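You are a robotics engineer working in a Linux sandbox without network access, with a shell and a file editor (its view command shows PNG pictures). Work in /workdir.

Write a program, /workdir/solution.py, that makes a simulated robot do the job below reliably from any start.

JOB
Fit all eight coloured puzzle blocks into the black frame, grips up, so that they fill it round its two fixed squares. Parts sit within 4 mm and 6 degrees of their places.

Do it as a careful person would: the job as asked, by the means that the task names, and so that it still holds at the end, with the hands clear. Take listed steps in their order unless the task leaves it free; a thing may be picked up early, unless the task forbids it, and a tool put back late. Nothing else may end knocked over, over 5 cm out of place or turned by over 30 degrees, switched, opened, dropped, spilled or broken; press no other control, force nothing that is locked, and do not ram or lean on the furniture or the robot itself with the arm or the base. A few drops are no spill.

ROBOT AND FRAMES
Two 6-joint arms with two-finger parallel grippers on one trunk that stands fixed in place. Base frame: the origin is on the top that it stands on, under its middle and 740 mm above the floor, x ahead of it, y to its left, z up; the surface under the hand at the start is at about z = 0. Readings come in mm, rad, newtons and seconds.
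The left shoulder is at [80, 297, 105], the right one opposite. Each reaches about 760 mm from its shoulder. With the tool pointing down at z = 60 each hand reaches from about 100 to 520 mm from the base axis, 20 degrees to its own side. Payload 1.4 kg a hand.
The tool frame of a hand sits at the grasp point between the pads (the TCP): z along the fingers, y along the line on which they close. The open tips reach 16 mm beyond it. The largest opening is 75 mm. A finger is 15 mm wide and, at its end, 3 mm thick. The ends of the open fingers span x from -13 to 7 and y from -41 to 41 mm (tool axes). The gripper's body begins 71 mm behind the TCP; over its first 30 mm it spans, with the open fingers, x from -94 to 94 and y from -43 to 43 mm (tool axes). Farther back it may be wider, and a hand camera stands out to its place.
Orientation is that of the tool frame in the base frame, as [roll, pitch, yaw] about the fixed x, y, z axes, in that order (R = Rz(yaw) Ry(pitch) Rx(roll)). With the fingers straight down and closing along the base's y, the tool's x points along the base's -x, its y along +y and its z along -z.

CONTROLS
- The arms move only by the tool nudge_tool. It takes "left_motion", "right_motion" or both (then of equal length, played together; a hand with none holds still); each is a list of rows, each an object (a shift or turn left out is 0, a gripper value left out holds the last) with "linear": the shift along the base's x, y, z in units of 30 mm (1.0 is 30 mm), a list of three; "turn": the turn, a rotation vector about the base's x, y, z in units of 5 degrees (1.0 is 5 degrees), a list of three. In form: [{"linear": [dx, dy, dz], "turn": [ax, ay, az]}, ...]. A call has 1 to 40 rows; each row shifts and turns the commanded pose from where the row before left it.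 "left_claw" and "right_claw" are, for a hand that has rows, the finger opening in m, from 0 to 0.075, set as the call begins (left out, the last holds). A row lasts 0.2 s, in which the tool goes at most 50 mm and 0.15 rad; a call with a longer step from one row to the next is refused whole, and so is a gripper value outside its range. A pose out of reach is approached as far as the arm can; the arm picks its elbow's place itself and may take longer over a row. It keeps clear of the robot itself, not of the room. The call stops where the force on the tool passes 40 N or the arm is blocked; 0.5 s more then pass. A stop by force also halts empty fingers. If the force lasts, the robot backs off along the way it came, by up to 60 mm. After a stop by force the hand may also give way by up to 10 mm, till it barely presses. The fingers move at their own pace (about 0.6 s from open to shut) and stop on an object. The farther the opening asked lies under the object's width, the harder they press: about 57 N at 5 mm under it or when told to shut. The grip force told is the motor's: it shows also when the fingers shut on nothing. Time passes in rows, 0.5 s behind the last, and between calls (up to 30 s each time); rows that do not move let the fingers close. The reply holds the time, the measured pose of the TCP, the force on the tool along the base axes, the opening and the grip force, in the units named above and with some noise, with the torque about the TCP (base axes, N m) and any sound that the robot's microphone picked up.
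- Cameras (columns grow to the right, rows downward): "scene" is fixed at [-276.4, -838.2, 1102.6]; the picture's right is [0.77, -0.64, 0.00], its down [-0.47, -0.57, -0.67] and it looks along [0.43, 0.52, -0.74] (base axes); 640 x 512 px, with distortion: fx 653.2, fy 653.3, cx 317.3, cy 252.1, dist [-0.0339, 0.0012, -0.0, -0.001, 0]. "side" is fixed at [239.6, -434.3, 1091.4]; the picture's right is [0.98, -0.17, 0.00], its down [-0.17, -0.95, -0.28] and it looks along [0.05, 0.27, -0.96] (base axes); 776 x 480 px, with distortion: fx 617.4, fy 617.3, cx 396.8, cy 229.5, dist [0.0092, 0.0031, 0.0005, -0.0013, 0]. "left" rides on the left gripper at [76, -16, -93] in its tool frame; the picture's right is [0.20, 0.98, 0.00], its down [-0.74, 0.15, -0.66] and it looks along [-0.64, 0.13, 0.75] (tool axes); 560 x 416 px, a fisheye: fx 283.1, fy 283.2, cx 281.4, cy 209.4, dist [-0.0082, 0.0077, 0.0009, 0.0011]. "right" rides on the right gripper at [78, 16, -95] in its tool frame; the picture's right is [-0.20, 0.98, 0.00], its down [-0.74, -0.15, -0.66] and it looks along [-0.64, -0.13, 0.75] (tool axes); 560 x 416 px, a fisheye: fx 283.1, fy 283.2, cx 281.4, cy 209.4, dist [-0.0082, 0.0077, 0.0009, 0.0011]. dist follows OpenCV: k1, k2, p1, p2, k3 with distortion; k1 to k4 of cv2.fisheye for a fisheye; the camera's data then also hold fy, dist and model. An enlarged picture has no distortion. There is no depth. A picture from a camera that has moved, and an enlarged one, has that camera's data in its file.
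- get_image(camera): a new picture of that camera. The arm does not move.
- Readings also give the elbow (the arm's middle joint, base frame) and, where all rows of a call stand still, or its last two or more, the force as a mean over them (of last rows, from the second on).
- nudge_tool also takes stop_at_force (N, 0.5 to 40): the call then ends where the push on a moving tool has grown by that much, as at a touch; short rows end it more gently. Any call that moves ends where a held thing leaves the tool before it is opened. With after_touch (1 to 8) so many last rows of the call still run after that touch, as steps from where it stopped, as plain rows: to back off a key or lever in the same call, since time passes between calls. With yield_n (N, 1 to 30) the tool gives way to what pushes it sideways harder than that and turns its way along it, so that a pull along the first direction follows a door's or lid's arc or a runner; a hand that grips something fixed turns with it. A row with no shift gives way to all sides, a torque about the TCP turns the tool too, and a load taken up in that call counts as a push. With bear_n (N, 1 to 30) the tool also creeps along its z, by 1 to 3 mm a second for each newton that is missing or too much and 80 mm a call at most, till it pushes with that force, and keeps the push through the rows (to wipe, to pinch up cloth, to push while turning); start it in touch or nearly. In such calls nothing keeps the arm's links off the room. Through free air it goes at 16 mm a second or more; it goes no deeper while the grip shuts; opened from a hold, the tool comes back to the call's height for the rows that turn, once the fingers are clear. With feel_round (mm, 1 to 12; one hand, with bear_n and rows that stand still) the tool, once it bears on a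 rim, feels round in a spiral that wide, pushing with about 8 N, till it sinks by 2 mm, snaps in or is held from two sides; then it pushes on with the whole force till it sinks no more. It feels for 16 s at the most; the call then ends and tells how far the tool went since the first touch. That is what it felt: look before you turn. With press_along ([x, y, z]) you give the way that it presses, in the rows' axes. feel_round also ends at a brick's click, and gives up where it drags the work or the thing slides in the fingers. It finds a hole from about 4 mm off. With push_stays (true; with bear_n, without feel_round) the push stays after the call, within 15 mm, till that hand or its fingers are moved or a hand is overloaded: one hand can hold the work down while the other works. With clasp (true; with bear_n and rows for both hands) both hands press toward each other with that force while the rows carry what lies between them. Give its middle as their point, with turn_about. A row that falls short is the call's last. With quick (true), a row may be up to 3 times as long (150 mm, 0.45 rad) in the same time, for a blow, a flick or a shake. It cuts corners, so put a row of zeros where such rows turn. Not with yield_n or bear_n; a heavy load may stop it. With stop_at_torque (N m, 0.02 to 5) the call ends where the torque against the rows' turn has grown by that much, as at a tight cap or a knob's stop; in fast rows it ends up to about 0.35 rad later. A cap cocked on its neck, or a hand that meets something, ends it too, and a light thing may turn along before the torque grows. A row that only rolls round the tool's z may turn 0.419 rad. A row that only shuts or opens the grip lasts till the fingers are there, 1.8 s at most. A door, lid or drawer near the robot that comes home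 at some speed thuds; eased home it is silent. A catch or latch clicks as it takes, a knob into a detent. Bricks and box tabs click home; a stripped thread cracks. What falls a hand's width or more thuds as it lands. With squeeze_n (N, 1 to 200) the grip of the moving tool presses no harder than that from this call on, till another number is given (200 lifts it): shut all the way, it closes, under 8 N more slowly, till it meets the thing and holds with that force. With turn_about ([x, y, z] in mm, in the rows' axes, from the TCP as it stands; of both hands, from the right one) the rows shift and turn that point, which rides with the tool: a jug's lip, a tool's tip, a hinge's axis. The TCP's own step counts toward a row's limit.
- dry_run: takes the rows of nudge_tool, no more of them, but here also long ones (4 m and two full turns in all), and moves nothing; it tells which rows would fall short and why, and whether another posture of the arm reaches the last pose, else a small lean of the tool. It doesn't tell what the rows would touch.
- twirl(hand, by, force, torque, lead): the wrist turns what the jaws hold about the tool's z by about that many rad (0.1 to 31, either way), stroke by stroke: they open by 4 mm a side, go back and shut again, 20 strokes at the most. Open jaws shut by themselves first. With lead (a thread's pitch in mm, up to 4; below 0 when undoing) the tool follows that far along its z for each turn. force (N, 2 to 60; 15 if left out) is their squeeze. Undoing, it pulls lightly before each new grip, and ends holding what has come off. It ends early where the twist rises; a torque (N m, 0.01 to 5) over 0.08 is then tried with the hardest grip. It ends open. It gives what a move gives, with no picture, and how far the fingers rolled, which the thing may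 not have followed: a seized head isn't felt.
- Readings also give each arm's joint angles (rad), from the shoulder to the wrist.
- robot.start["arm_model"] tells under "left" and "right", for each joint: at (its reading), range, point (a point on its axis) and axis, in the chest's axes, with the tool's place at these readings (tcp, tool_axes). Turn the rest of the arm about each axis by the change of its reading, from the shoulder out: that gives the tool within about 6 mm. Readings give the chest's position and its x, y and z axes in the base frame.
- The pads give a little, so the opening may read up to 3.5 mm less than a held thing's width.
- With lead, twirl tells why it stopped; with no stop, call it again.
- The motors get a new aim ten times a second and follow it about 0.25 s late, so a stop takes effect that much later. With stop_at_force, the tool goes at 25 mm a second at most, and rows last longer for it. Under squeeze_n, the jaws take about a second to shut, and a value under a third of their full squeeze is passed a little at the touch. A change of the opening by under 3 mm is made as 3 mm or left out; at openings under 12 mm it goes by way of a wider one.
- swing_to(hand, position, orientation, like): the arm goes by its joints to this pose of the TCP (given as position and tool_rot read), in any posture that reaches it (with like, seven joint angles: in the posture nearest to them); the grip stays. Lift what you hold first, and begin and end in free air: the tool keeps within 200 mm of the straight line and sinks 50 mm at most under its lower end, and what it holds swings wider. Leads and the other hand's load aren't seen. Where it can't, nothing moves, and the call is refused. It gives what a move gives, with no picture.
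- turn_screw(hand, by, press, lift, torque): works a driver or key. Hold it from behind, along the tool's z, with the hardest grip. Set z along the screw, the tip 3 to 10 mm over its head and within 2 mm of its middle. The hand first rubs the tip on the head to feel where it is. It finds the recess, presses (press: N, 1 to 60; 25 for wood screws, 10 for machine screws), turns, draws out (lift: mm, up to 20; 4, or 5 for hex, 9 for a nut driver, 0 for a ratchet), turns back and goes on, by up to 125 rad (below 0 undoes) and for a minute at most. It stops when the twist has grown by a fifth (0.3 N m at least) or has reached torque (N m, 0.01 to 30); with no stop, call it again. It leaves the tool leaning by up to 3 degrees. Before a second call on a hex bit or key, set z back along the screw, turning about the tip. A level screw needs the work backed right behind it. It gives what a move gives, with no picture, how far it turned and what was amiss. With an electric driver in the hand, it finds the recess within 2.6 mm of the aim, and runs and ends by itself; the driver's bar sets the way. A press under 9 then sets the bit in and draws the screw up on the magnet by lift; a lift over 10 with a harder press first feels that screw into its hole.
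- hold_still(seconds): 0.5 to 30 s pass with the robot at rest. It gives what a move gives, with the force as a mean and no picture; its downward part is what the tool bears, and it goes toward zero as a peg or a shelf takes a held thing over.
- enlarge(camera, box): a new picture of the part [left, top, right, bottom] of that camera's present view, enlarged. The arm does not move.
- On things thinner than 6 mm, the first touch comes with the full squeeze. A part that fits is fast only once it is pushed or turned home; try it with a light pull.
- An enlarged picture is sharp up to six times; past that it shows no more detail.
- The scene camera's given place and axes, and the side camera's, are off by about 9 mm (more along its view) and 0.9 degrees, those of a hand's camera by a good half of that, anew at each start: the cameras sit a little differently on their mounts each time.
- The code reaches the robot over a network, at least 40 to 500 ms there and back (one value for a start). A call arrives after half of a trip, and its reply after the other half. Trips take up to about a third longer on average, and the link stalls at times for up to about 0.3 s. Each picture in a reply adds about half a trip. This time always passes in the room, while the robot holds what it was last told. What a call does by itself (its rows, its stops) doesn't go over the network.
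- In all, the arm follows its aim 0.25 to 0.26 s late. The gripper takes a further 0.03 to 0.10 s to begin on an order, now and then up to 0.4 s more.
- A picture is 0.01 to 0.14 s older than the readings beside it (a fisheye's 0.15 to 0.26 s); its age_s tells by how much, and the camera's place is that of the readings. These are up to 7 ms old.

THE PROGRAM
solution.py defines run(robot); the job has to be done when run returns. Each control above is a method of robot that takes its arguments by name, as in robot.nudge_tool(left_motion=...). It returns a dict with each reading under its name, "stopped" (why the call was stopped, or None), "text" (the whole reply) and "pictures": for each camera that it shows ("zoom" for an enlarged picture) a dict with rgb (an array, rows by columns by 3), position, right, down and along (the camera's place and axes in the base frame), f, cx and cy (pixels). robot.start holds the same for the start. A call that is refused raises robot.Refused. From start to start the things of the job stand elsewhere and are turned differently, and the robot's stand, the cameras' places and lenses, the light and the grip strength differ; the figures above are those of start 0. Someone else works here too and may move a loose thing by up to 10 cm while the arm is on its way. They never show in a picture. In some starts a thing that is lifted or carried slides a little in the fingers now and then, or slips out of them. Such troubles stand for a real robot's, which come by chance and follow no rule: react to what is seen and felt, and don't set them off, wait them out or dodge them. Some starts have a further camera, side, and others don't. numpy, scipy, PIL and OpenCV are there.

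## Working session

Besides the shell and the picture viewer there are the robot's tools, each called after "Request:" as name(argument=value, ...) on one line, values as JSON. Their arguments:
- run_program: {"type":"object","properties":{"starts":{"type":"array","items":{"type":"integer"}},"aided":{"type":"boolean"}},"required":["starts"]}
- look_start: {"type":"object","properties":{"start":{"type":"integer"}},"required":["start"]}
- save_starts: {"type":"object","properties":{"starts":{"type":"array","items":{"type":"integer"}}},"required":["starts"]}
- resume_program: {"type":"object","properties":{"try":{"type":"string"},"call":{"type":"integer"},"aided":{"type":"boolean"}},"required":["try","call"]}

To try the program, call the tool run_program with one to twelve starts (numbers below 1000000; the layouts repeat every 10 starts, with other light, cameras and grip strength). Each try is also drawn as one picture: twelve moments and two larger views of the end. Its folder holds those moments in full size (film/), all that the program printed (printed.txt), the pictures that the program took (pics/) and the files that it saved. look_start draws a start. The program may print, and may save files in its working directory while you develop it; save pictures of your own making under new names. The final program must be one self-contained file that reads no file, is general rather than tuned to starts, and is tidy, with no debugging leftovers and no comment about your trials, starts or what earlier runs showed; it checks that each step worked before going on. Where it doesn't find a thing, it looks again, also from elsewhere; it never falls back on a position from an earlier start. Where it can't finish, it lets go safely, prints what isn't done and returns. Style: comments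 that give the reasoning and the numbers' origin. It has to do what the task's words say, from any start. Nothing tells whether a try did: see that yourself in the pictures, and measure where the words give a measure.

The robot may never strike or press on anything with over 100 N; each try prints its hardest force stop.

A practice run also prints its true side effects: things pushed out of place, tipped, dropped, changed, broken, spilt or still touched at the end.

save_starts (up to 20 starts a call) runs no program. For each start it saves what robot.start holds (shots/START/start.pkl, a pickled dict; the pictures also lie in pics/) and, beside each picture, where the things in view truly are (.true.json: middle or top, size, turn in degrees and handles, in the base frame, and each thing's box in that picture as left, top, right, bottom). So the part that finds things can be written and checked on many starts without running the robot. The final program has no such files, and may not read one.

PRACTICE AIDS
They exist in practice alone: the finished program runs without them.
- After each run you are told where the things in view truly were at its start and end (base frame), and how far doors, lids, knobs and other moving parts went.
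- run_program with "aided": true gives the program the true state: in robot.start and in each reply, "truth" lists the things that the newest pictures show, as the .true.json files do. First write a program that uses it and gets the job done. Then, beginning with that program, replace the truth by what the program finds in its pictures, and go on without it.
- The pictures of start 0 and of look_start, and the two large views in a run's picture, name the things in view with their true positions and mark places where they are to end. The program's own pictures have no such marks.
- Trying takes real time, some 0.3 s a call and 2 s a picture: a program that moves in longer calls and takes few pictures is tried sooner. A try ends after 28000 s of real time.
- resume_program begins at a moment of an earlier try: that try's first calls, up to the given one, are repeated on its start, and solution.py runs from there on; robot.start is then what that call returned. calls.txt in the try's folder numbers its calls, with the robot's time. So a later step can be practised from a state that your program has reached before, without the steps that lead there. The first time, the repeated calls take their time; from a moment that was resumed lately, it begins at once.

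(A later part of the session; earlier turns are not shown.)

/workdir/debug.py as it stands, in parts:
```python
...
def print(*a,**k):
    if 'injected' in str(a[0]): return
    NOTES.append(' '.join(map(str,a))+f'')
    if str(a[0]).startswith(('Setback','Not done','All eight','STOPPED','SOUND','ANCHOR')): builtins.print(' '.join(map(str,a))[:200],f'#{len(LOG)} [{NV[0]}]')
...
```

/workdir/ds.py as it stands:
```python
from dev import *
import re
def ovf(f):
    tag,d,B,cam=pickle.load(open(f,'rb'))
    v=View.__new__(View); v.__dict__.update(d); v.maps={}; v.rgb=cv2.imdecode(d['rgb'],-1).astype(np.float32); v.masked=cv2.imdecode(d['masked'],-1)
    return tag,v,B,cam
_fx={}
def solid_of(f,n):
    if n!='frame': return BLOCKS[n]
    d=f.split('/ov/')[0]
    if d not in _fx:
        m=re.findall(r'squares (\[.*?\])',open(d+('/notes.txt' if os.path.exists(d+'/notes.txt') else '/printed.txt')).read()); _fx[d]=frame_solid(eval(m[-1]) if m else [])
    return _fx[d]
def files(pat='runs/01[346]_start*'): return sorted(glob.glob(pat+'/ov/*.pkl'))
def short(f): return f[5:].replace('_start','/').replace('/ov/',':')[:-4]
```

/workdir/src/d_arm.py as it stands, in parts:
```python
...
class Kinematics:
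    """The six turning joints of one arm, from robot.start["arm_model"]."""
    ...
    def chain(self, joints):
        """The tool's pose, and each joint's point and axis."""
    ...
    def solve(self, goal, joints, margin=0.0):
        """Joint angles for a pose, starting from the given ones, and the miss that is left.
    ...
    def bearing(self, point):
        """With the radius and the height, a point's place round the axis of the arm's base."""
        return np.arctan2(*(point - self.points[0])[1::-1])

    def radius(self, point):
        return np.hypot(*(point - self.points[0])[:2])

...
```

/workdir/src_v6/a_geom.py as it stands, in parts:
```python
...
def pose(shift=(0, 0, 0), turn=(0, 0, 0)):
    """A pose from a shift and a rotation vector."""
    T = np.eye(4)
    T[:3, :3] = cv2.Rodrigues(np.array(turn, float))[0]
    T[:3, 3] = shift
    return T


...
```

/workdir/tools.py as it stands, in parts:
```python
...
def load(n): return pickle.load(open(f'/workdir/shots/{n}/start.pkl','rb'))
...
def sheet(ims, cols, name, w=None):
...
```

Request:
run_program(starts=[105,70,76,78,79,72], aided=true)

```text
start 105: the program ran to its end; ended at 1728 s after 1143 calls; force stops 0; side effects: none; picture: runs/031_start105/film.png
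truly, at the start (base frame, mm): puzzle block middle [193.0, -18.0, 22.0], turned 66.0 degrees; puzzle block middle [484.0, -158.0, 22.0], turned -9.0 degrees; puzzle block middle [537.0, -400.0, 22.0], turned -137.0 degrees; puzzle block middle [72.0, -140.0, 21.0], turned -94.0 degrees; puzzle block middle [563.0, -236.0, 22.0], turned -65.0 degrees; puzzle block middle [557.0, -488.0, 22.0], turned -1.0 degrees; puzzle block middle [208.0, -247.0, 22.0], turned -69.0 degrees; puzzle block middle [626.0, -320.0, 22.0], turned 109.0 degrees; orange t-shirt middle [307.0, 210.0, 35.0], its own corners (two of the hem, then the upper outer ends) [[247.0, 164.0, 2.0], [295.0, 227.0, 2.0], [392.0, 148.0, 1.0], [209.0, 229.0, 1.0]], the middle of its top edge [412.0, 229.0, 2.0], 17% lying open; puzzle frame middle [378.0, -237.0, 16.0], turned -45.0 degrees; puzzle board middle [378.0, -237.0, 7.0], turned -45.0 degrees
truly, at the end (base frame, mm): puzzle block middle [357.0, -187.0, 27.0], turned -45.0 degrees; puzzle block middle [386.0, -201.0, 27.0], turned -45.0 degrees; puzzle block middle [422.0, -223.0, 27.0], turned -45.0 degrees; puzzle block middle [436.0, -251.0, 27.0], turned -45.0 degrees; puzzle block middle [343.0, -216.0, 27.0], turned -45.0 degrees; puzzle block middle [372.0, -258.0, 27.0], turned -45.0 degrees; puzzle block middle [386.0, -286.0, 27.0], turned -45.0 degrees; puzzle block middle [344.0, -258.0, 27.0], turned -45.0 degrees; puzzle frame middle [378.0, -237.0, 16.0], turned -45.0 degrees; puzzle board middle [378.0, -237.0, 7.0], turned -45.0 degrees; orange t-shirt middle [307.0, 210.0, 35.0], its own corners (two of the hem, then the upper outer ends) [[247.0, 164.0, 2.0], [295.0, 227.0, 2.0], [392.0, 148.0, 1.0], [209.0, 229.0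, 1.0]], the middle of its top edge [412.0, 229.0, 2.0], 17% lying open
Setback with the yellow block: something is in the arm's way #596 [99]
Setback with the yellow block: something is in the arm's way #851 [99]
All eight blocks are in the frame. #1143 [154]

start 70: the program ran to its end; ended at 1634 s after 917 calls; force stops 0; side effects: none; picture: runs/031_start70/film.png
truly, at the start (base frame, mm): puzzle block middle [173.0, 62.0, 19.0], turned -70.0 degrees; puzzle block middle [469.0, -132.0, 22.0], turned 59.0 degrees; puzzle block middle [319.0, -368.0, 22.0], turned -107.0 degrees; puzzle block middle [93.0, -161.0, 21.0], turned 99.0 degrees; puzzle block middle [588.0, -319.0, 22.0], turned -7.0 degrees; puzzle block middle [406.0, -385.0, 22.0], turned -137.0 degrees; puzzle block middle [291.0, 15.0, 22.0], turned -53.0 degrees; puzzle block middle [632.0, -471.0, 20.0], turned 18.0 degrees; puzzle frame middle [378.0, -237.0, 16.0], turned -45.0 degrees; puzzle board middle [378.0, -237.0, 7.0], turned -45.0 degrees; orange t-shirt middle [307.0, 210.0, 35.0], its own corners (two of the hem, then the upper outer ends) [[247.0, 164.0, 2.0], [295.0, 227.0, 2.0], [392.0, 148.0, 1.0], [209.0, 229.0, 1.0]], the middle of its top edge [412.0, 229.0, 2.0], 17% lying open; green t-shirt middle [828.0, -309.0, 38.0], its own corners (two of the hem, then the upper outer ends) [[884.0, -333.0, 2.0], [820.0, -321.0, 1.0], [771.0, -227.0, 1.0], [852.0, -259.0, 1.0]], the middle of its top edge [812.0, -285.0, 64.0], 16% lying open
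truly, at the end (base frame, mm): puzzle block middle [358.0, -187.0, 27.0], turned -45.0 degrees; puzzle block middle [386.0, -202.0, 27.0], turned 135.0 degrees; puzzle block middle [422.0, -222.0, 27.0], turned -45.0 degrees; puzzle block middle [435.0, -251.0, 27.0], turned -45.0 degrees; puzzle block middle [345.0, -216.0, 27.0], turned -45.0 degrees; puzzle block middle [372.0, -258.0, 27.0], turned -45.0 degrees; puzzle block middle [386.0, -287.0, 27.0], turned -45.0 degrees; puzzle block middle [344.0, -258.0, 27.0], turned -46.0 degrees; puzzle frame middle [378.0, -237.0, 16.0], turned -45.0 degrees; puzzle board middle [378.0, -237.0, 7.0], turned -45.0 degrees; orange t-shirt middle [307.0, 210.0, 35.0], its own corners (two of the hem, then the upper outer ends) [[247.0, 164.0, 2.0], [295.0, 227.0, 2.0], [392.0, 148.0, 1.0], [209.0, 229.0, 1.0]], the middle of its top edge [412.0, 229.0, 2.0], 17% lying open
STOPPED 535 stopped in row 8 (right hand): the held thing left the tool; the commanded pose is now the measured one #535 [89]
Setback with the purple block: stopped in row 8 (right hand): the held thing left the tool; the commanded pose is now the measured one #535 [89]
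Setback with the yellow block: the fingers do not get to its grip #722 [132]
All eight blocks are in the frame. #917 [173]

start 76: the program ran to its end; ended at 1681 s after 807 calls; force stops 0; side effects: none; picture: runs/031_start76/film.png
truly, at the start (base frame, mm): puzzle block middle [157.0, 27.0, 21.0], turned -26.0 degrees; puzzle block middle [385.0, -23.0, 22.0], turned 158.0 degrees; puzzle block middle [508.0, -384.0, 22.0], turned 22.0 degrees; puzzle block middle [122.0, -88.0, 22.0], turned 120.0 degrees; puzzle block middle [582.0, -170.0, 22.0], turned -5.0 degrees; puzzle block middle [562.0, -435.0, 22.0], turned 45.0 degrees; puzzle block middle [303.0, 25.0, 22.0], turned -108.0 degrees; puzzle block middle [666.0, -311.0, 22.0], turned -79.0 degrees; orange t-shirt middle [341.0, 247.0, 34.0], its own corners (two of the hem, then the upper outer ends) [[283.0, 199.0, 2.0], [330.0, 263.0, 2.0], [427.0, 183.0, 1.0], [244.0, 264.0, 1.0]], the middle of its top edge [449.0, 267.0, 2.0], 18% lying open; puzzle frame middle [414.0, -202.0, 16.0], turned -45.0 degrees; puzzle board middle [414.0, -202.0, 7.0], turned -45.0 degrees
truly, at the end (base frame, mm): puzzle block middle [393.0, -151.0, 27.0], turned -45.0 degrees; puzzle block middle [420.0, -164.0, 27.0], turned -45.0 degrees; puzzle block middle [456.0, -186.0, 27.0], turned -45.0 degrees; puzzle block middle [471.0, -215.0, 27.0], turned -45.0 degrees; puzzle block middle [379.0, -179.0, 27.0], turned -44.0 degrees; puzzle block middle [407.0, -222.0, 27.0], turned -45.0 degrees; puzzle block middle [421.0, -250.0, 27.0], turned -45.0 degrees; puzzle block middle [379.0, -221.0, 27.0], turned -45.0 degrees; puzzle frame middle [414.0, -201.0, 16.0], turned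 -45.0 degrees; orange t-shirt middle [341.0, 247.0, 34.0], its own corners (two of the hem, then the upper outer ends) [[283.0, 199.0, 2.0], [330.0, 263.0, 2.0], [427.0, 183.0, 1.0], [244.0, 264.0, 1.0]], the middle of its top edge [449.0, 267.0, 2.0], 18% lying open; puzzle board middle [414.0, -202.0, 7.0], turned -45.0 degrees
Setback with the orange block: something is in the arm's way #63 [12]
All eight blocks are in the frame. #807 [155]

start 78: the program ran to its end; ended at 1999 s after 2610 calls; force stops 0; side effects: none; picture: runs/031_start78/film.png
truly, at the start (base frame, mm): puzzle block middle [156.0, 32.0, 22.0], turned -57.0 degrees; puzzle block middle [344.0, -22.0, 22.0], turned -122.0 degrees; puzzle block middle [255.0, -315.0, 22.0], turned 69.0 degrees; puzzle block middle [125.0, -73.0, 22.0], turned -149.0 degrees; puzzle block middle [474.0, -136.0, 22.0], turned 10.0 degrees; puzzle block middle [549.0, -417.0, 22.0], turned 81.0 degrees; puzzle block middle [197.0, -180.0, 22.0], turned 100.0 degrees; puzzle block middle [355.0, -400.0, 22.0], turned 136.0 degrees; puzzle frame middle [378.0, -237.0, 16.0], turned -45.0 degrees; puzzle board middle [378.0, -237.0, 7.0], turned -45.0 degrees; orange t-shirt middle [307.0, 210.0, 35.0], its own corners (two of the hem, then the upper outer ends) [[247.0, 164.0, 2.0], [295.0, 227.0, 2.0], [392.0, 148.0, 1.0], [209.0, 229.0, 1.0]], the middle of its top edge [412.0, 229.0, 2.0], 17% lying open; green t-shirt middle [828.0, -309.0, 38.0], its own corners (two of the hem, then the upper outer ends) [[884.0, -333.0, 2.0], [820.0, -321.0, 1.0], [771.0, -227.0, 1.0], [852.0, -259.0, 1.0]], the middle of its top edge [812.0, -285.0, 64.0], 16% lying open
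truly, at the end (base frame, mm): puzzle block middle [358.0, -186.0, 27.0], turned -45.0 degrees; puzzle block middle [387.0, -201.0, 27.0], turned 135.0 degrees; puzzle block middle [422.0, -222.0, 27.0], turned -45.0 degrees; puzzle block middle [437.0, -251.0, 27.0], turned -45.0 degrees; puzzle block middle [345.0, -215.0, 27.0], turned -45.0 degrees; puzzle block middle [373.0, -258.0, 27.0], turned -46.0 degrees; puzzle block middle [387.0, -286.0, 27.0], turned -45.0 degrees; puzzle block middle [13.0, -201.0, 14.0], turned 68.0 degrees; puzzle frame middle [379.0, -237.0, 16.0], turned -45.0 degrees; puzzle board middle [378.0, -237.0, 7.0], turned -45.0 degrees; orange t-shirt middle [307.0, 210.0, 35.0], its own corners (two of the hem, then the upper outer ends) [[247.0, 164.0, 2.0], [295.0, 227.0, 2.0], [392.0, 148.0, 1.0], [209.0, 229.0, 1.0]], the middle of its top edge [412.0, 229.0, 2.0], 17% lying open
Setback with the purple block: something is in the arm's way #45 [7]
Setback with the purple block: something is in the arm's way #50 [7]
Setback with the purple block: something is in the arm's way #55 [7]
Setback with the purple block: something is in the arm's way #60 [7]
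Setback with the purple block: something is in the arm's way #65 [7]
Setback with the purple block: something is in the arm's way #70 [7]
Setback with the purple block: something is in the arm's way #75 [7]
Setback with the purple block: something is in the arm's way #80 [7]
Setback with the purple block: something is in the arm's way #85 [7]
Setback with the teal block: it is no longer where it was #484 [67]
Setback with the teal block: it is no longer where it was #667 [72]
Setback with the teal block: it is no longer where it was #872 [77]
Setback with the white block: it is no longer where it was #1087 [126]
Setback with the teal block: it is no longer where it was #1416 [153]
Setback with the teal block: the hand does not get over its grip #1748 [163]
Setback with the teal block: it is no longer where it was #1957 [168]
Setback with the teal block: it is no longer where it was #2169 [173]
Setback with the teal block: it is no longer where it was #2384 [178]
Setback with the teal block: it is no longer where it was #2601 [183]
Not done: teal not in the frame. #2610 [186]

start 79: the program ran to its end; ended at 1570 s after 829 calls; force stops 0; side effects: none; picture: runs/031_start79/film.png
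truly, at the start (base frame, mm): puzzle block middle [207.0, -59.0, 22.0], turned 69.0 degrees; puzzle block middle [381.0, 12.0, 22.0], turned 123.0 degrees; puzzle block middle [639.0, -301.0, 22.0], turned -88.0 degrees; puzzle block middle [156.0, 35.0, 19.0], turned 49.0 degrees; puzzle block middle [537.0, -260.0, 22.0], turned 149.0 degrees; puzzle block middle [571.0, -363.0, 22.0], turned -138.0 degrees; puzzle block middle [276.0, 59.0, 22.0], turned -55.0 degrees; puzzle block middle [343.0, -279.0, 22.0], turned -50.0 degrees; orange t-shirt middle [342.0, 246.0, 34.0], its own corners (two of the hem, then the upper outer ends) [[283.0, 199.0, 2.0], [330.0, 263.0, 2.0], [427.0, 183.0, 1.0], [244.0, 264.0, 1.0]], the middle of its top edge [449.0, 266.0, 2.0], 18% lying open; puzzle frame middle [414.0, -202.0, 16.0], turned -45.0 degrees; puzzle board middle [414.0, -202.0, 7.0], turned -45.0 degrees
truly, at the end (base frame, mm): puzzle block middle [393.0, -152.0, 27.0], turned -45.0 degrees; puzzle block middle [422.0, -166.0, 27.0], turned -45.0 degrees; puzzle block middle [457.0, -188.0, 27.0], turned -46.0 degrees; puzzle block middle [470.0, -217.0, 27.0], turned -46.0 degrees; puzzle block middle [380.0, -180.0, 27.0], turned -46.0 degrees; puzzle block middle [407.0, -223.0, 27.0], turned -46.0 degrees; puzzle block middle [421.0, -252.0, 27.0], turned -45.0 degrees; puzzle block middle [378.0, -223.0, 27.0], turned -45.0 degrees; puzzle frame middle [414.0, -202.0, 16.0], turned -45.0 degrees; orange t-shirt middle [342.0, 246.0, 34.0], its own corners (two of the hem, then the upper outer ends) [[283.0, 199.0, 2.0], [330.0, 263.0, 2.0], [427.0, 183.0, 1.0], [244.0, 264.0, 1.0]], the middle of its top edge [449.0, 266.0, 2.0], 18% lying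 open; puzzle board middle [414.0, -202.0, 7.0], turned -45.0 degrees
STOPPED 39 stopped in row 15 (right hand): the held thing left the tool; the commanded pose is now the measured one #39 [7]
Setback with the red block: stopped in row 15 (right hand): the held thing left the tool; the commanded pose is now the measured one #39 [7]
All eight blocks are in the frame. #829 [144]

start 72: the program ran to its end; ended at 1696 s after 782 calls; force stops 0; side effects: none; picture: runs/031_start72/film.png
truly, at the start (base frame, mm): puzzle block middle [187.0, 63.0, 20.0], turned -89.0 degrees; puzzle block middle [463.0, -63.0, 22.0], turned -57.0 degrees; puzzle block middle [617.0, -471.0, 22.0], turned -171.0 degrees; puzzle block middle [231.0, -24.0, 22.0], turned 53.0 degrees; puzzle block middle [606.0, -305.0, 22.0], turned -129.0 degrees; puzzle block middle [553.0, -382.0, 22.0], turned -167.0 degrees; puzzle block middle [175.0, -94.0, 22.0], turned -39.0 degrees; puzzle block middle [369.0, -367.0, 20.0], turned -50.0 degrees; orange t-shirt middle [342.0, 246.0, 34.0], its own corners (two of the hem, then the upper outer ends) [[283.0, 199.0, 2.0], [330.0, 263.0, 2.0], [427.0, 183.0, 1.0], [244.0, 264.0, 1.0]], the middle of its top edge [449.0, 266.0, 2.0], 18% lying open; puzzle frame middle [414.0, -202.0, 16.0], turned -45.0 degrees; puzzle board middle [414.0, -202.0, 7.0], turned -45.0 degrees
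truly, at the end (base frame, mm): puzzle block middle [393.0, -151.0, 27.0], turned -45.0 degrees; puzzle block middle [421.0, -166.0, 27.0], turned -45.0 degrees; puzzle block middle [456.0, -187.0, 27.0], turned -45.0 degrees; puzzle block middle [471.0, -216.0, 27.0], turned -45.0 degrees; puzzle block middle [379.0, -179.0, 27.0], turned -45.0 degrees; puzzle block middle [407.0, -222.0, 27.0], turned -45.0 degrees; puzzle block middle [421.0, -251.0, 27.0], turned -45.0 degrees; puzzle block middle [378.0, -222.0, 27.0], turned -45.0 degrees; puzzle frame middle [414.0, -201.0, 16.0], turned -45.0 degrees; orange t-shirt middle [342.0, 246.0, 34.0], its own corners (two of the hem, then the upper outer ends) [[283.0, 199.0, 2.0], [330.0, 263.0, 2.0], [427.0, 183.0, 1.0], [244.0, 264.0, 1.0]], the middle of its top edge [449.0, 266.0, 2.0], 18% lying open; puzzle board middle [414.0, -201.0, 7.0], turned -45.0 degrees
Setback with the green block: the fingers do not get to its grip #366 [72]
All eight blocks are in the frame. #782 [151]
```

```bash
cd /workdir && for s in 105 76 78; do echo == $s; grep -B5 -A5 -m2 "in the arm's way" runs/031_start$s/notes.txt | cut -c1-220; done; echo; grep -h "leant" runs/031_start*/notes.txt | head; grep -n "NEAR teal" -A400 runs/031_start78/notes.txt | grep -v "   dry\|inch" | head -50 | cut -c1-200
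```

```text
== 105
gripped 12.00 #591
      go [ 5.34 -8.73  1.38 -2.3   1.63  5.17] [-0.55 -0.47  1.47  0.6   0.11 -0.12] #592
   [99] close yel 0.93/137
held [ 0.35 -0.81  0.25  0.13 -0.65  0.29] #593
      go [-1808.12   257.53  -248.53  -214.36  -298.89 -1920.16] [201.04 347.18 -33.98   5.89   0.5    6.06] #595
Setback with the yellow block: something is in the arm's way
      go [ 1.49 -3.04 -2.85 -0.77  0.73  2.26] [ 0.21 -0.97  1.26  0.38  0.11 -0.12] #598
      dry 222.80 71.13 [ 1.03 -0.08  2.22  1.02  1.55  1.27] 24 right hand would fall short: row 2, 3, 4, 5, 6 (row 2: the arm would meet the robot's body; short by 9.0 mm and 0.175 rad; another posture of the arm  #600
      dry 221.90 70.85 [ 1.23  0.04  2.1   1.02  1.54 -0.1 ] 21 right hand would fall short: row 2, 3, 4, 5, 6 (row 2: the arm would meet the robot's body; short by 9.0 mm and 0.175 rad; another posture of the arm  #601
      dry 223.00 70.62 [ 1.41 -0.13  2.25  1.03  1.54 -1.5 ] 25 right hand would fall short: row 2, 3, 4, 5, 6 (row 2: the arm would meet the robot's body; short by 9.0 mm and 0.175 rad; another posture of the arm  #602
      dry 222.71 71.38 [ 1.11 -0.11  2.23  1.02  1.65  1.34] 25 right hand would fall short: row 2, 3, 4, 5, 6 (row 2: the arm would meet the robot's body; short by 9.0 mm and 0.175 rad; another posture of the arm  #603
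--
      dry 232.16 63.90 [ 1.12 -0.11  2.23  0.89  1.4  -0.72] 22 right hand would fall short: row 2, 3, 4, 5, 6 (row 2: the arm would meet the robot's body; short by 9.0 mm and 0.175 rad; another posture of the arm  #845
      dry 231.74 65.11 [ 1.15 -0.17  2.28  0.84  1.78  0.84] 23 right hand would fall short: row 2, 3, 4, 5, 6 (row 2: the arm would meet the robot's body; short by 9.0 mm and 0.175 rad; another posture of the arm  #846
      dry 231.46 63.75 [ 1.06 -0.18  2.29  0.83  1.32 -0.76] 22 right hand would fall short: row 2, 3, 4, 5, 6 (row 2: the arm would meet the robot's body; short by 9.0 mm and 0.175 rad; another posture of the arm  #847
      dry 253.48 63.23 [0.92 0.02 2.13 1.02 1.55 1.41] 25 right hand would fall short: row 2, 3, 4, 5, 6 (row 2: the arm would meet the robot's body; short by 9.0 mm and 0.175 rad; another posture of the arm  #848
      go [-1025.27    93.84   -69.09  -280.04  -206.71 -1393.33] [155.41 172.39 -30.72   9.69   1.56  19.79] #850
Setback with the yellow block: something is in the arm's way
      go [ 1.56  0.07 -3.24  3.08  0.03 -0.44] [-0.14 -0.05  0.85  0.02  0.01  0.11] #853
      dry 222.80 71.13 [ 1.03 -0.08  2.22  1.02  1.55  1.27] 24 every row is in reach #855
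      dry 221.90 70.85 [ 1.23  0.04  2.1   1.02  1.54 -0.1 ] 21 every row is in reach #856
      go [ 1.59  0.44 -6.1   1.57  0.97  7.93] [ 1.51 -0.44  1.18 -0.06  0.22 -0.35] #858
      go [ 1.22  0.18 -4.52 -0.67  1.74 -4.12] [ 1.77  0.34  0.73 -0.1   0.27  0.31] #859
== 76
gripped 11.80 #58
      go [-0.24 -8.73  1.32 -6.31  3.25 -5.39] [ 0.86  1.83  2.93 -0.69  0.41  0.34] #59
   [12] close ora 0.92/177
held [-0.29  0.93  0.3  -0.02 -0.06 -0.24] #60
      go [-1072.7     13.95   -11.56    -4.82    -2.89  1235.15] [ 382.74   15.51    2.     -4.21    5.98 -131.15] #62
Setback with the orange block: something is in the arm's way
      go [ -0.49 -13.36   3.11  -1.64   2.2    0.42] [ 0.21  0.39  4.43 -0.34  0.6  -0.01] #65
      go [  0.02  -5.51 -12.45   2.96   2.7    1.7 ] [ 2.64  0.23  4.2  -0.18  0.85 -0.05] #67
      go [-2.08 -8.01 -7.08  5.38  4.41  0.59] [ 1.42  1.17  3.85 -0.28  0.55 -0.12] #68
      inch [ 0.   71.85  0.   -0.    0.   -0.  ] [ 4.4  13.95 12.8  12.82  9.6  11.6 ] #68
      inch [ 0.   64.63  0.   -0.   -0.   -0.  ] [ 4.4  20.14 12.8  12.82  9.6  11.6 ] #69
== 78
      inch [  0.    53.09   0.    -2.3  -26.2   -0.  ] [ 4.4  20.74 12.8  15.59 24.    8.99] #38
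      inch [  0.    49.69   0.    -3.19 -25.36  -0.  ] [ 4.4  19.84 12.8  27.67 24.    8.99] #39
      inch [  0.    47.09   0.    -1.56 -24.93  -6.37] [ 4.4  21.17 12.8  27.67 24.    8.99] #40
      go [ 2.77 -8.94 -0.11 -5.76 -0.    3.18] [ 1.27  0.69  1.27 -0.67  0.52 -0.05] #43
      go [-749.91  -75.34 -185.72  118.31  -22.42  718.33] [ 27.78  90.86  54.5    1.54   8.89 -83.62] #44
Setback with the purple block: something is in the arm's way
      go [-3.81 -1.18 -2.68 -6.7  -0.27  1.27] [ 1.19  1.78  0.48 -0.36  0.48 -0.3 ] #47
      go [-1900.29   305.01  -556.7    -76.36   -24.31   697.28] [ 340.23  166.35  -10.13   -4.72   12.26 -148.38] #49
Setback with the purple block: something is in the arm's way
      go [-0. -0.  0. -0.  0. -0.] [0. 0. 0. 0. 0. 0.] #52
      go [-1899.35   305.94  -556.86   -83.19   -23.14   683.83] [ 339.94  164.27  -10.69   -4.43   12.69 -147.57] #54
Setback with the purple block: something is in the arm's way
      go [ 0. -0.  0. -0. -0.  0.] [0. 0. 0. 0. 0. 0.] #57
      go [-1899.28   306.94  -556.45   -88.87   -23.53   666.61] [ 339.77  162.52  -11.37   -4.09   12.92 -146.6 ] #59

392:NEAR teal 153 117 74
393-      go [  2.4   13.12   4.44  -6.02   9.45 -10.42] [-0.99  1.21 -2.46  0.3  -0.79  0.72] #359
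394-      go [  1.69   7.83   4.1   -4.99   7.5  -11.02] [-0.85  1.04 -1.76  0.13 -0.57  0.72] #360
395-      go [  -3.09   32.72   74.55 -118.59   -0.52  -28.05] [  2.09   4.33 -23.31  -0.54   0.34   1.41] #361
408-      go [ 3.12 -1.65 -8.76 -0.65  0.8   2.33] [ 1.36  1.44  2.21 -0.57  0.28  0.03] #376
409-      go [ -2.55   3.61 -14.91   2.31   1.64  -4.96] [ 2.72  0.87  2.7  -0.09  0.51  0.14] #377
410-   [65] inspect 0.91 tea 0.91/95
411-   [66] close tea 0.92/166
515-rough [  -0.     -4.19   31.34 -108.6  -108.6   -31.14] 32.00 [ 2.32  0.18  2.25  1.19  1.81 -0.32] #482
516-BLOCK teal [  15.97 -169.94    0.42    0.04    0.06   -2.  ] False 32.00 [ 2.32  0.18  2.25  1.19  1.81 -0.32] #482
517-      go [ 1.21  6.02  2.2  -3.01 11.96 -4.86] [-0.15  1.79 -1.02 -0.59 -0.48  0.41] #483
518-   [67] close tea 0.37/110
519-Setback with the teal block: it is no longer where it was
520-      go [  0.11 -10.61  -7.17   0.8   -0.22   0.53] [ 0.56  0.72  2.48 -0.28  0.9  -0.25] #486
521-      go [-2.62  0.2  -5.91 -2.83  0.49 -0.6 ] [ 2.19  0.92  1.04 -0.05  0.49 -0.11] #489
522-   [68] inspect 0.73 fra 0.78/294
523-   [69] close fra 0.81/395
524-      go [ 4.45 -3.19  2.11 -3.84  8.64 -9.96] [ 0.33  1.21 -0.2  -0.49  0.28  0.82] #492
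525-   [70] inspect 0.91 tea 0.91/95
526-   [71] close tea 0.91/178
698-rough [  -0.     -4.19   31.34 -108.6  -108.6   -31.14] 32.00 [ 2.32  0.18  2.25  1.19  1.82 -0.32] #665
699-BLOCK teal [  15.82 -169.9     0.19    0.04    0.06   -1.99] False 32.00 [ 2.32  0.18  2.25  1.19  1.82 -0.32] #665
700-      go [ 3.93  6.41  3.07 -5.05  9.16  0.94] [ 0.51  0.84 -1.2  -0.53 -0.38  0.2 ] #666
701-   [72] close tea 0.41/98
702-Setback with the teal block: it is no longer where it was
703-      go [ 1.64 -3.96 -4.23 -3.26 -0.9   0.22] [ 1.43  0.38  1.16 -0.2   0.62 -0.08] #669
704-      go [-3.3  -5.81  1.09 -9.82 -2.   -2.53] [ 2.12  0.81  1.05  0.08  0.83 -0.04] #672
705-   [73] inspect 0.71 fra 0.73/245
706-   [74] close fra 0.79/359
707-      go [ 3.1  -1.9   0.82 -3.95  6.58  2.69] [ 0.69  0.51 -0.1  -0.38  0.28  0.02] #675
708-   [75] inspect 0.92 tea 0.92/105
709-   [76] close tea 0.89/166
```

```bash
cd /workdir && python3 - <<'E'
from ds import *
m=Kinematics(load(5),'right')
for s,ns in ((105,(592,595,598,850,853)),(76,(59,62,65)),(78,(43,44,47,49,52,54,84,89))):
    L=pickle.load(open(f'runs/031_start{s}/log.pkl','rb'))
    for n in ns:
        for k in (n-1,n):
            name,kw,r=L[k-1]
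            if 'right_position' in r:
                q=np.array(r['right_joint angles'])[m.used]; p=np.array(r['right_position'])
                print(s,k,name,len(kw.get('right_motion',[])),'r',round(m.radius(p)),'b',round(np.degrees(m.bearing(p))),'z',round(p[2]),q.round(2),'w',np.hypot(*m.chain(q)[1][4,:2]).round())
ims=[cv2.resize(cv2.imread(f'runs/031_start78/ov/{k:03d}.jpg')[...,::-1],(640,476)) for k in (65,67,126,153)]
sheet(ims,2,'view/w2.png')
E
grep -n "NEAR" runs/031_start{105,76,78}/notes.txt
```

```text
105 591 nudge_tool 5 r 213 b 123 z 37 [ 2.12 -0.13  2.29  1.03  1.79  1.57] w 110.0
105 592 nudge_tool 13 r 212 b 123 z 87 [ 2.12 -0.17  2.11  1.25  1.79  1.56] w 108.0
105 594 nudge_tool 40 r 205 b 123 z 90 [ 2.1  -0.18  2.11  1.26  1.77  1.42] w 105.0
105 595 nudge_tool 12 r 205 b 123 z 90 [ 2.1  -0.18  2.11  1.26  1.77  1.41] w 105.0
105 597 nudge_tool 5 r 206 b 123 z 90 [ 2.1  -0.18  2.11  1.25  1.77  1.42] w 105.0
105 598 nudge_tool 8 r 205 b 123 z 99 [ 2.1  -0.18  2.08  1.3   1.77  1.41] w 105.0
105 849 nudge_tool 40 r 205 b 123 z 99 [ 2.1  -0.18  2.08  1.3   1.77  1.41] w 105.0
105 850 nudge_tool 3 r 203 b 124 z 99 [ 2.11 -0.18  2.08  1.31  1.76  1.41] w 108.0
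105 852 nudge_tool 5 r 203 b 124 z 99 [ 2.11 -0.18  2.08  1.31  1.76  1.42] w 108.0
105 853 nudge_tool 7 r 202 b 124 z 99 [ 2.11 -0.18  2.08  1.31  1.76  1.41] w 107.0
76 58 nudge_tool 5 r 401 b 86 z 34 [ 1.56  0.67  1.28  1.2   1.51 -0.81] w 185.0
76 59 nudge_tool 13 r 405 b 86 z 83 [ 1.56  0.55  1.28  1.21  1.51 -0.8 ] w 170.0
76 61 nudge_tool 40 r 409 b 66 z 84 [ 1.16  0.63  1.15  1.27  1.51 -0.34] w 283.0
76 62 nudge_tool 4 r 406 b 66 z 84 [ 1.16  0.63  1.14  1.29  1.51 -0.33] w 283.0
76 64 nudge_tool 5 r 406 b 66 z 84 [ 1.16  0.63  1.14  1.29  1.51 -0.33] w 282.0
76 65 nudge_tool 8 r 407 b 66 z 96 [ 1.16  0.6   1.14  1.29  1.51 -0.33] w 279.0
78 42 nudge_tool 5 r 178 b 110 z 40 [ 2.13 -0.04  2.24  1.1   1.6  -0.87] w 110.0
78 43 nudge_tool 12 r 177 b 109 z 84 [ 2.13 -0.08  2.11  1.3   1.6  -0.88] w 109.0
78 43 nudge_tool 12 r 177 b 109 z 84 [ 2.13 -0.08  2.11  1.3   1.6  -0.88] w 109.0
78 44 nudge_tool 31 r 172 b 109 z 96 [ 2.1  -0.13  2.09  1.32  1.6  -0.72] w 103.0
78 46 nudge_tool 5 r 172 b 109 z 96 [ 2.1  -0.13  2.09  1.32  1.6  -0.72] w 104.0
78 47 nudge_tool 7 r 169 b 109 z 100 [ 2.1  -0.13  2.08  1.34  1.6  -0.72] w 104.0
78 48 swing_to 0 r 169 b 109 z 100 [ 2.1  -0.13  2.08  1.34  1.6  -0.72] w 104.0
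78 49 nudge_tool 40 r 168 b 109 z 101 [ 2.1  -0.13  2.08  1.35  1.6  -0.7 ] w 103.0
78 51 nudge_tool 5 r 168 b 109 z 101 [ 2.1  -0.13  2.08  1.35  1.6  -0.7 ] w 104.0
78 52 nudge_tool 7 r 168 b 109 z 101 [ 2.1  -0.13  2.08  1.35  1.6  -0.7 ] w 104.0
78 53 swing_to 0 r 168 b 109 z 101 [ 2.1  -0.13  2.08  1.35  1.6  -0.7 ] w 104.0
78 54 nudge_tool 40 r 166 b 109 z 102 [ 2.1  -0.13  2.08  1.35  1.59 -0.68] w 104.0
78 83 swing_to 0 r 157 b 110 z 106 [ 2.1  -0.15  2.08  1.38  1.59 -0.56] w 104.0
78 84 nudge_tool 38 r 155 b 110 z 107 [ 2.1  -0.16  2.08  1.39  1.59 -0.54] w 104.0
78 88 swing_to 0 r 155 b 111 z 107 [ 2.1  -0.16  2.08  1.39  1.59 -0.54] w 104.0
78 89 nudge_tool 38 r 312 b 12 z 149 [0.2  0.18 1.52 1.28 1.57 0.  ] w 477.0
runs/031_start105/notes.txt:160:NEAR orange 208 74 -86
runs/031_start105/notes.txt:263:NEAR purple 413 88 8
runs/031_start105/notes.txt:348:NEAR red 399 78 54
runs/031_start105/notes.txt:445:NEAR green 159 -12 52
runs/031_start105/notes.txt:543:NEAR blue 221 81 18
runs/031_start105/notes.txt:635:NEAR yellow 209 120 -89
runs/031_start105/notes.txt:1078:NEAR white 361 80 -38
runs/031_start105/notes.txt:1208:NEAR teal 408 77 66
runs/031_start76/notes.txt:32:NEAR orange 401 86 49
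runs/031_start76/notes.txt:174:NEAR red 319 77 -20
runs/031_start76/notes.txt:261:NEAR purple 149 8 56
runs/031_start76/notes.txt:357:NEAR blue 143 17 83
runs/031_start76/notes.txt:453:NEAR green 151 25 52
runs/031_start76/notes.txt:585:NEAR white 165 125 -33
runs/031_start76/notes.txt:728:NEAR yellow 394 81 -33
runs/031_start76/notes.txt:858:NEAR teal 341 78 -26
runs/031_start78/notes.txt:27:NEAR purple 174 111 62
runs/031_start78/notes.txt:144:NEAR blue 389 86 -84
runs/031_start78/notes.txt:293:NEAR orange 153 -18 63
runs/031_start78/notes.txt:392:NEAR teal 153 117 74
runs/031_start78/notes.txt:990:NEAR green 201 74 -1
runs/031_start78/notes.txt:1082:NEAR yellow 360 76 -23
runs/031_start78/notes.txt:1225:NEAR white 154 -29 -33
```

View /workdir/view/w2.png

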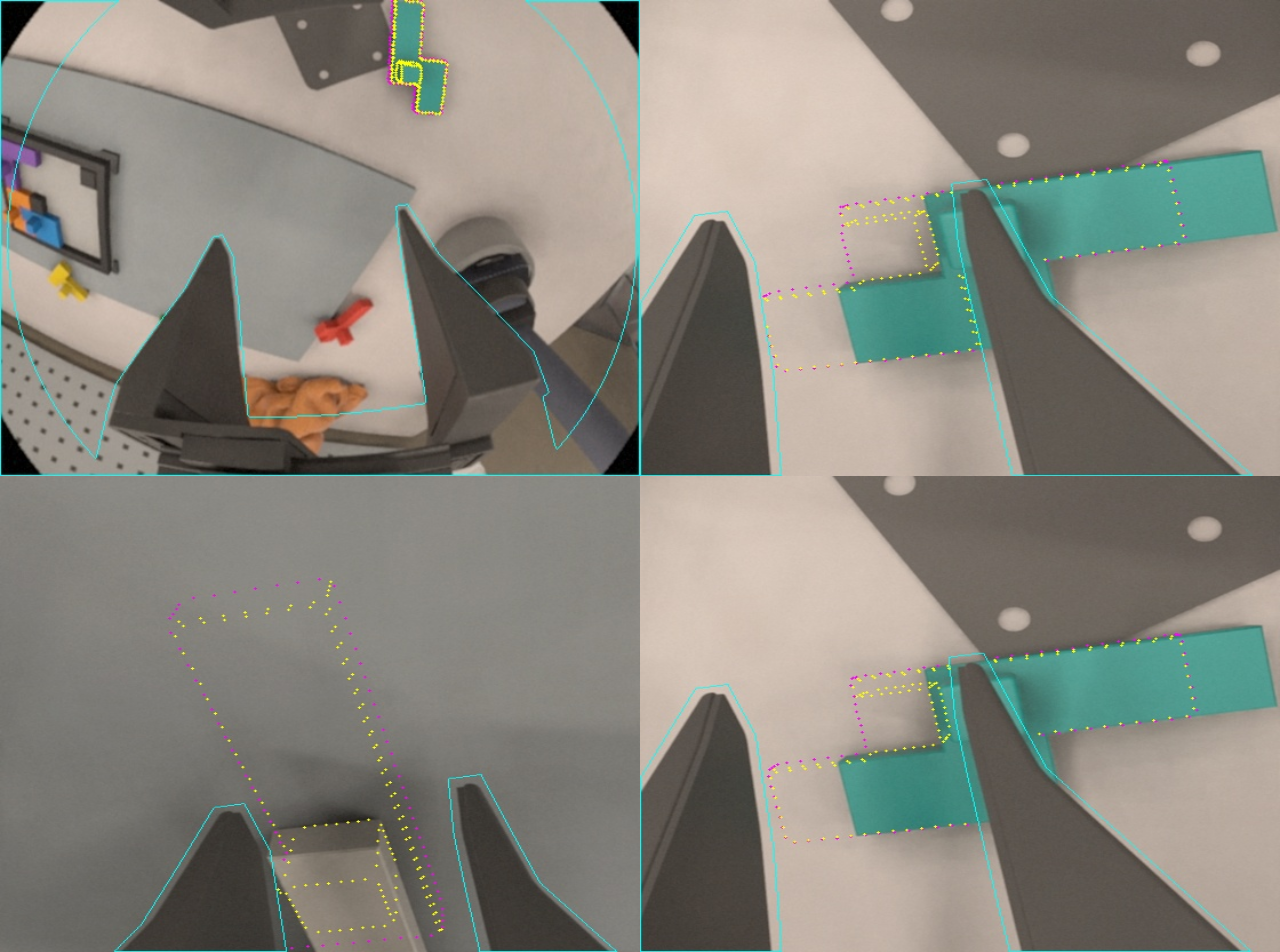

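```bash
cd /workdir && python3 - <<'E'
from ds import *
m=Kinematics(load(5),'right')
for s,n in ((76,61),(105,594),(78,44)):
    L=pickle.load(open(f'runs/031_start{s}/log.pkl','rb'))
    name,kw,r=L[n-1]
    print(s,{k:v for k,v in r.items() if k not in('truth','chest axes','chest position')})
    prev=[x[2] for x in L[:n-1] if 'right_position' in x[2]][-1]
    T=pose(prev['right_position']); T[:3,:3]=Rotation.from_euler('xyz',prev['right_tool_rot']).as_matrix(); q=np.array(prev['right_joint angles'])[m.used]
    print('t0',prev['t'])
    for k,x in enumerate(kw['right_motion']):
        T=T.copy(); T[:3,3]+=np.array(x['linear'])*30; T[:3,:3]=pose(turn=np.radians(np.array(x['turn'])*5))[:3,:3]@T[:3,:3]
        q,miss=m.solve(T,q)
        if k%2==0 and k<26: print(k,T[:3,3].round(),round(m.radius(T[:3,3])),round(np.degrees(m.bearing(T[:3,3]))),q.round(2),round(miss,1))
print(m.low,m.high)
E
```

```text
76 {'stopped': None, 't': 128.1, 'left_position': [299.3, 243.2, 168.3], 'left_tool_rot': [-3.13, 0.002, 3.132], 'left_force': [-0.4, -0.9, 0.5], 'left_moment': [0.02, -0.02, -0.01], 'left_grip_width': 75.0, 'left_gripper_force': 0.0, 'left_joint angles': [0.192, 0.073, 0.0, 1.578, 1.487, 1.559, 0.183], 'left_elbow': [99.1, 291.9, 367.9], 'right_position': [227.6, 73.2, 83.6], 'right_tool_rot': [3.117, 0.11, -1.635], 'right_force': [-0.9, -3.7, -1.6], 'right_moment': [0.06, -0.05, -0.01], 'right_grip_width': 11.8, 'right_gripper_force': 54.4, 'right_joint angles': [1.161, 0.63, 0.0, 1.147, 1.272, 1.511, -0.344], 'right_elbow': [130.0, -139.2, 317.9], 'right hand out of reach, approached as far as the arm can': 'row 13 (row 13: the arm would meet the other arm; short by 3.0 mm and 0.017 rad)', "right joints allow a turn about the tool's z of": [0.0, -1.745]}
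t0 124.1
0 [ 87. 102.  77.] 403 86 [ 1.55  0.57  1.27  1.22  1.5  -0.78] 0.0
2 [ 94. 101.  75.] 403 85 [ 1.53  0.58  1.26  1.23  1.5  -0.76] 0.0
4 [115. 100.  75.] 404 82 [ 1.47  0.59  1.24  1.24  1.5  -0.69] 0.0
6 [148.  95.  75.] 405 77 [ 1.38  0.62  1.2   1.25  1.49 -0.58] 0.0
8 [181.  88.  75.] 406 73 [ 1.29  0.63  1.17  1.27  1.49 -0.48] 0.0
10 [205.  81.  75.] 407 69 [ 1.22  0.65  1.15  1.27  1.49 -0.4 ] 0.0
12 [230.  71.  76.] 408 65 [ 1.14  0.66  1.13  1.28  1.49 -0.31] 0.0
14 [256.  59.  76.] 409 61 [ 1.06  0.67  1.12  1.29  1.49 -0.22] 0.0
16 [282.  45.  76.] 410 57 [ 0.98  0.68  1.1   1.3   1.49 -0.13] 0.0
18 [308.  28.  76.] 412 53 [ 0.89  0.69  1.09  1.3   1.49 -0.04] 0.0
20 [334.   9.  76.] 413 49 [0.81 0.69 1.08 1.3  1.49 0.06] 0.0
22 [357. -11.  76.] 414 44 [0.72 0.7  1.07 1.31 1.48 0.16] 0.0
24 [379. -34.  76.] 416 40 [0.63 0.7  1.07 1.31 1.48 0.26] 0.0
105 {'stopped': None, 't': 1064.2, 'left_position': [301.8, 243.1, 178.3], 'left_tool_rot': [-3.004, 0.487, -3.117], 'left_force': [0.6, -0.1, 0.0], 'left_moment': [-0.01, -0.01, -0.02], 'left_grip_width': 75.0, 'left_gripper_force': 0.1, 'left_joint angles': [0.171, -0.368, 0.0, 1.948, 1.059, 1.527, 0.173], 'left_elbow': [-14.2, 313.1, 350.9], 'right_position': [-52.9, -128.5, 90.3], 'right_tool_rot': [-3.068, 0.187, -2.447], 'right_force': [-1.2, -0.5, -0.6], 'right_moment': [0.02, -0.01, -0.02], 'right_grip_width': 12.0, 'right_gripper_force': 59.5, 'right_joint angles': [2.103, -0.183, 0.0, 2.11, 1.258, 1.766, 1.421], 'right_elbow': [74.1, -323.9, 365.1], 'right hand out of reach, approached as far as the arm can': "row 6 (row 6: the arm would meet the robot's body; short by 4.0 mm and 0.07 rad)", "right joints allow a turn about the tool's z of": [0.524, 0.0]}
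t0 1061.7
0 [ -56. -123.   91.] 211 123 [ 2.11 -0.18  2.1   1.27  1.78  1.55] 0.0
2 [ -55. -124.   94.] 210 123 [ 2.1  -0.18  2.09  1.27  1.77  1.51] 0.0
4 [ -53. -128.   98.] 206 123 [ 2.09 -0.19  2.09  1.28  1.76  1.39] 0.0
6 [ -49. -133.  104.] 200 123 [ 2.08 -0.21  2.08  1.29  1.74  1.22] 0.0
8 [ -45. -140.  112.] 191 123 [ 2.08 -0.23  2.06  1.3   1.71  1.01] 0.0
10 [ -41. -149.  121.] 182 124 [ 2.09 -0.25  2.05  1.32  1.68  0.78] 0.0
12 [ -36. -156.  130.] 173 124 [ 2.1  -0.28  2.04  1.34  1.65  0.55] 0.0
14 [ -31. -164.  139.] 164 124 [ 2.12 -0.32  2.03  1.36  1.62  0.35] 0.0
16 [ -27. -170.  146.] 157 124 [ 2.14 -0.35  2.02  1.39  1.6   0.18] 0.0
18 [ -24. -174.  151.] 152 124 [ 2.15 -0.38  2.01  1.41  1.58  0.06] 0.0
20 [ -23. -176.  154.] 149 124 [ 2.16 -0.39  2.01  1.42  1.57 -0.  ] 0.0
22 [ -19. -173.  151.] 149 122 [ 2.14 -0.37  2.01  1.42  1.58  0.02] 0.0
24 [  -6. -166.  151.] 149 116 [ 2.03 -0.37  2.01  1.42  1.58  0.02] 0.0
78 {'stopped': None, 't': 97.0, 'left_position': [302.5, 242.6, 178.7], 'left_tool_rot': [-3.0, 0.489, -3.114], 'left_force': [-0.6, 0.0, 0.4], 'left_moment': [0.03, 0.01, 0.01], 'left_grip_width': 74.9, 'left_gripper_force': 0.0, 'left_joint angles': [0.169, -0.367, 0.0, 1.946, 1.058, 1.522, 0.175], 'left_elbow': [-13.9, 312.9, 351.0], 'right_position': [3.2, -138.1, 95.5], 'right_tool_rot': [3.064, -0.122, -0.317], 'right_force': [-0.4, -0.1, -1.0], 'right_moment': [0.05, -0.02, 0.04], 'right_grip_width': 74.9, 'right_gripper_force': 0.0, 'right_joint angles': [2.101, -0.129, 0.0, 2.094, 1.318, 1.595, -0.717], 'right_elbow': [67.1, -312.0, 367.0], 'right hand out of reach, approached as far as the arm can': "row 6 (row 6: the arm would meet the robot's body; short by 8.0 mm and 0.122 rad)", "right joints allow a turn about the tool's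 z of": [0.0, -1.396]}
t0 95.1
0 [   2. -135.   87.] 175 109 [ 2.12 -0.08  2.1   1.32  1.59 -0.87] 0.0
2 [   2. -136.   92.] 174 110 [ 2.11 -0.1   2.09  1.33  1.59 -0.81] 0.0
4 [   3. -141.  103.] 169 110 [ 2.08 -0.15  2.08  1.34  1.58 -0.67] 0.0
6 [   5. -146.  117.] 163 110 [ 2.03 -0.21  2.06  1.36  1.57 -0.47] 0.0
8 [   7. -152.  133.] 157 110 [ 1.98 -0.29  2.04  1.39  1.56 -0.27] 0.0
10 [   9. -158.  146.] 151 110 [ 1.92 -0.35  2.02  1.41  1.55 -0.1 ] 0.0
12 [  10. -161.  153.] 148 110 [ 1.89 -0.39  2.01  1.42  1.55 -0.01] 0.0
14 [  15. -158.  146.] 149 108 [ 1.87 -0.39  2.04  1.39  1.56 -0.03] 0.0
16 [  33. -153.  146.] 149 100 [ 1.75 -0.39  2.04  1.39  1.56 -0.03] 0.0
18 [  61. -151.  146.] 149 90 [ 1.56 -0.39  2.04  1.39  1.56 -0.03] 0.0
20 [  88. -153.  146.] 150 79 [ 1.39 -0.39  2.04  1.39  1.57 -0.03] 0.0
22 [  96. -155.  146.] 150 76 [ 1.33 -0.39  2.04  1.39  1.56 -0.03] 0.0
24 [  96. -147.  152.] 158 77 [ 1.34 -0.31  1.97  1.43  1.57 -0.  ] 0.0
[-2.583 -1.536  0.45  -1.536  0.035 -2.059] [3.019 2.059 3.054 1.536 3.107 2.059]
```

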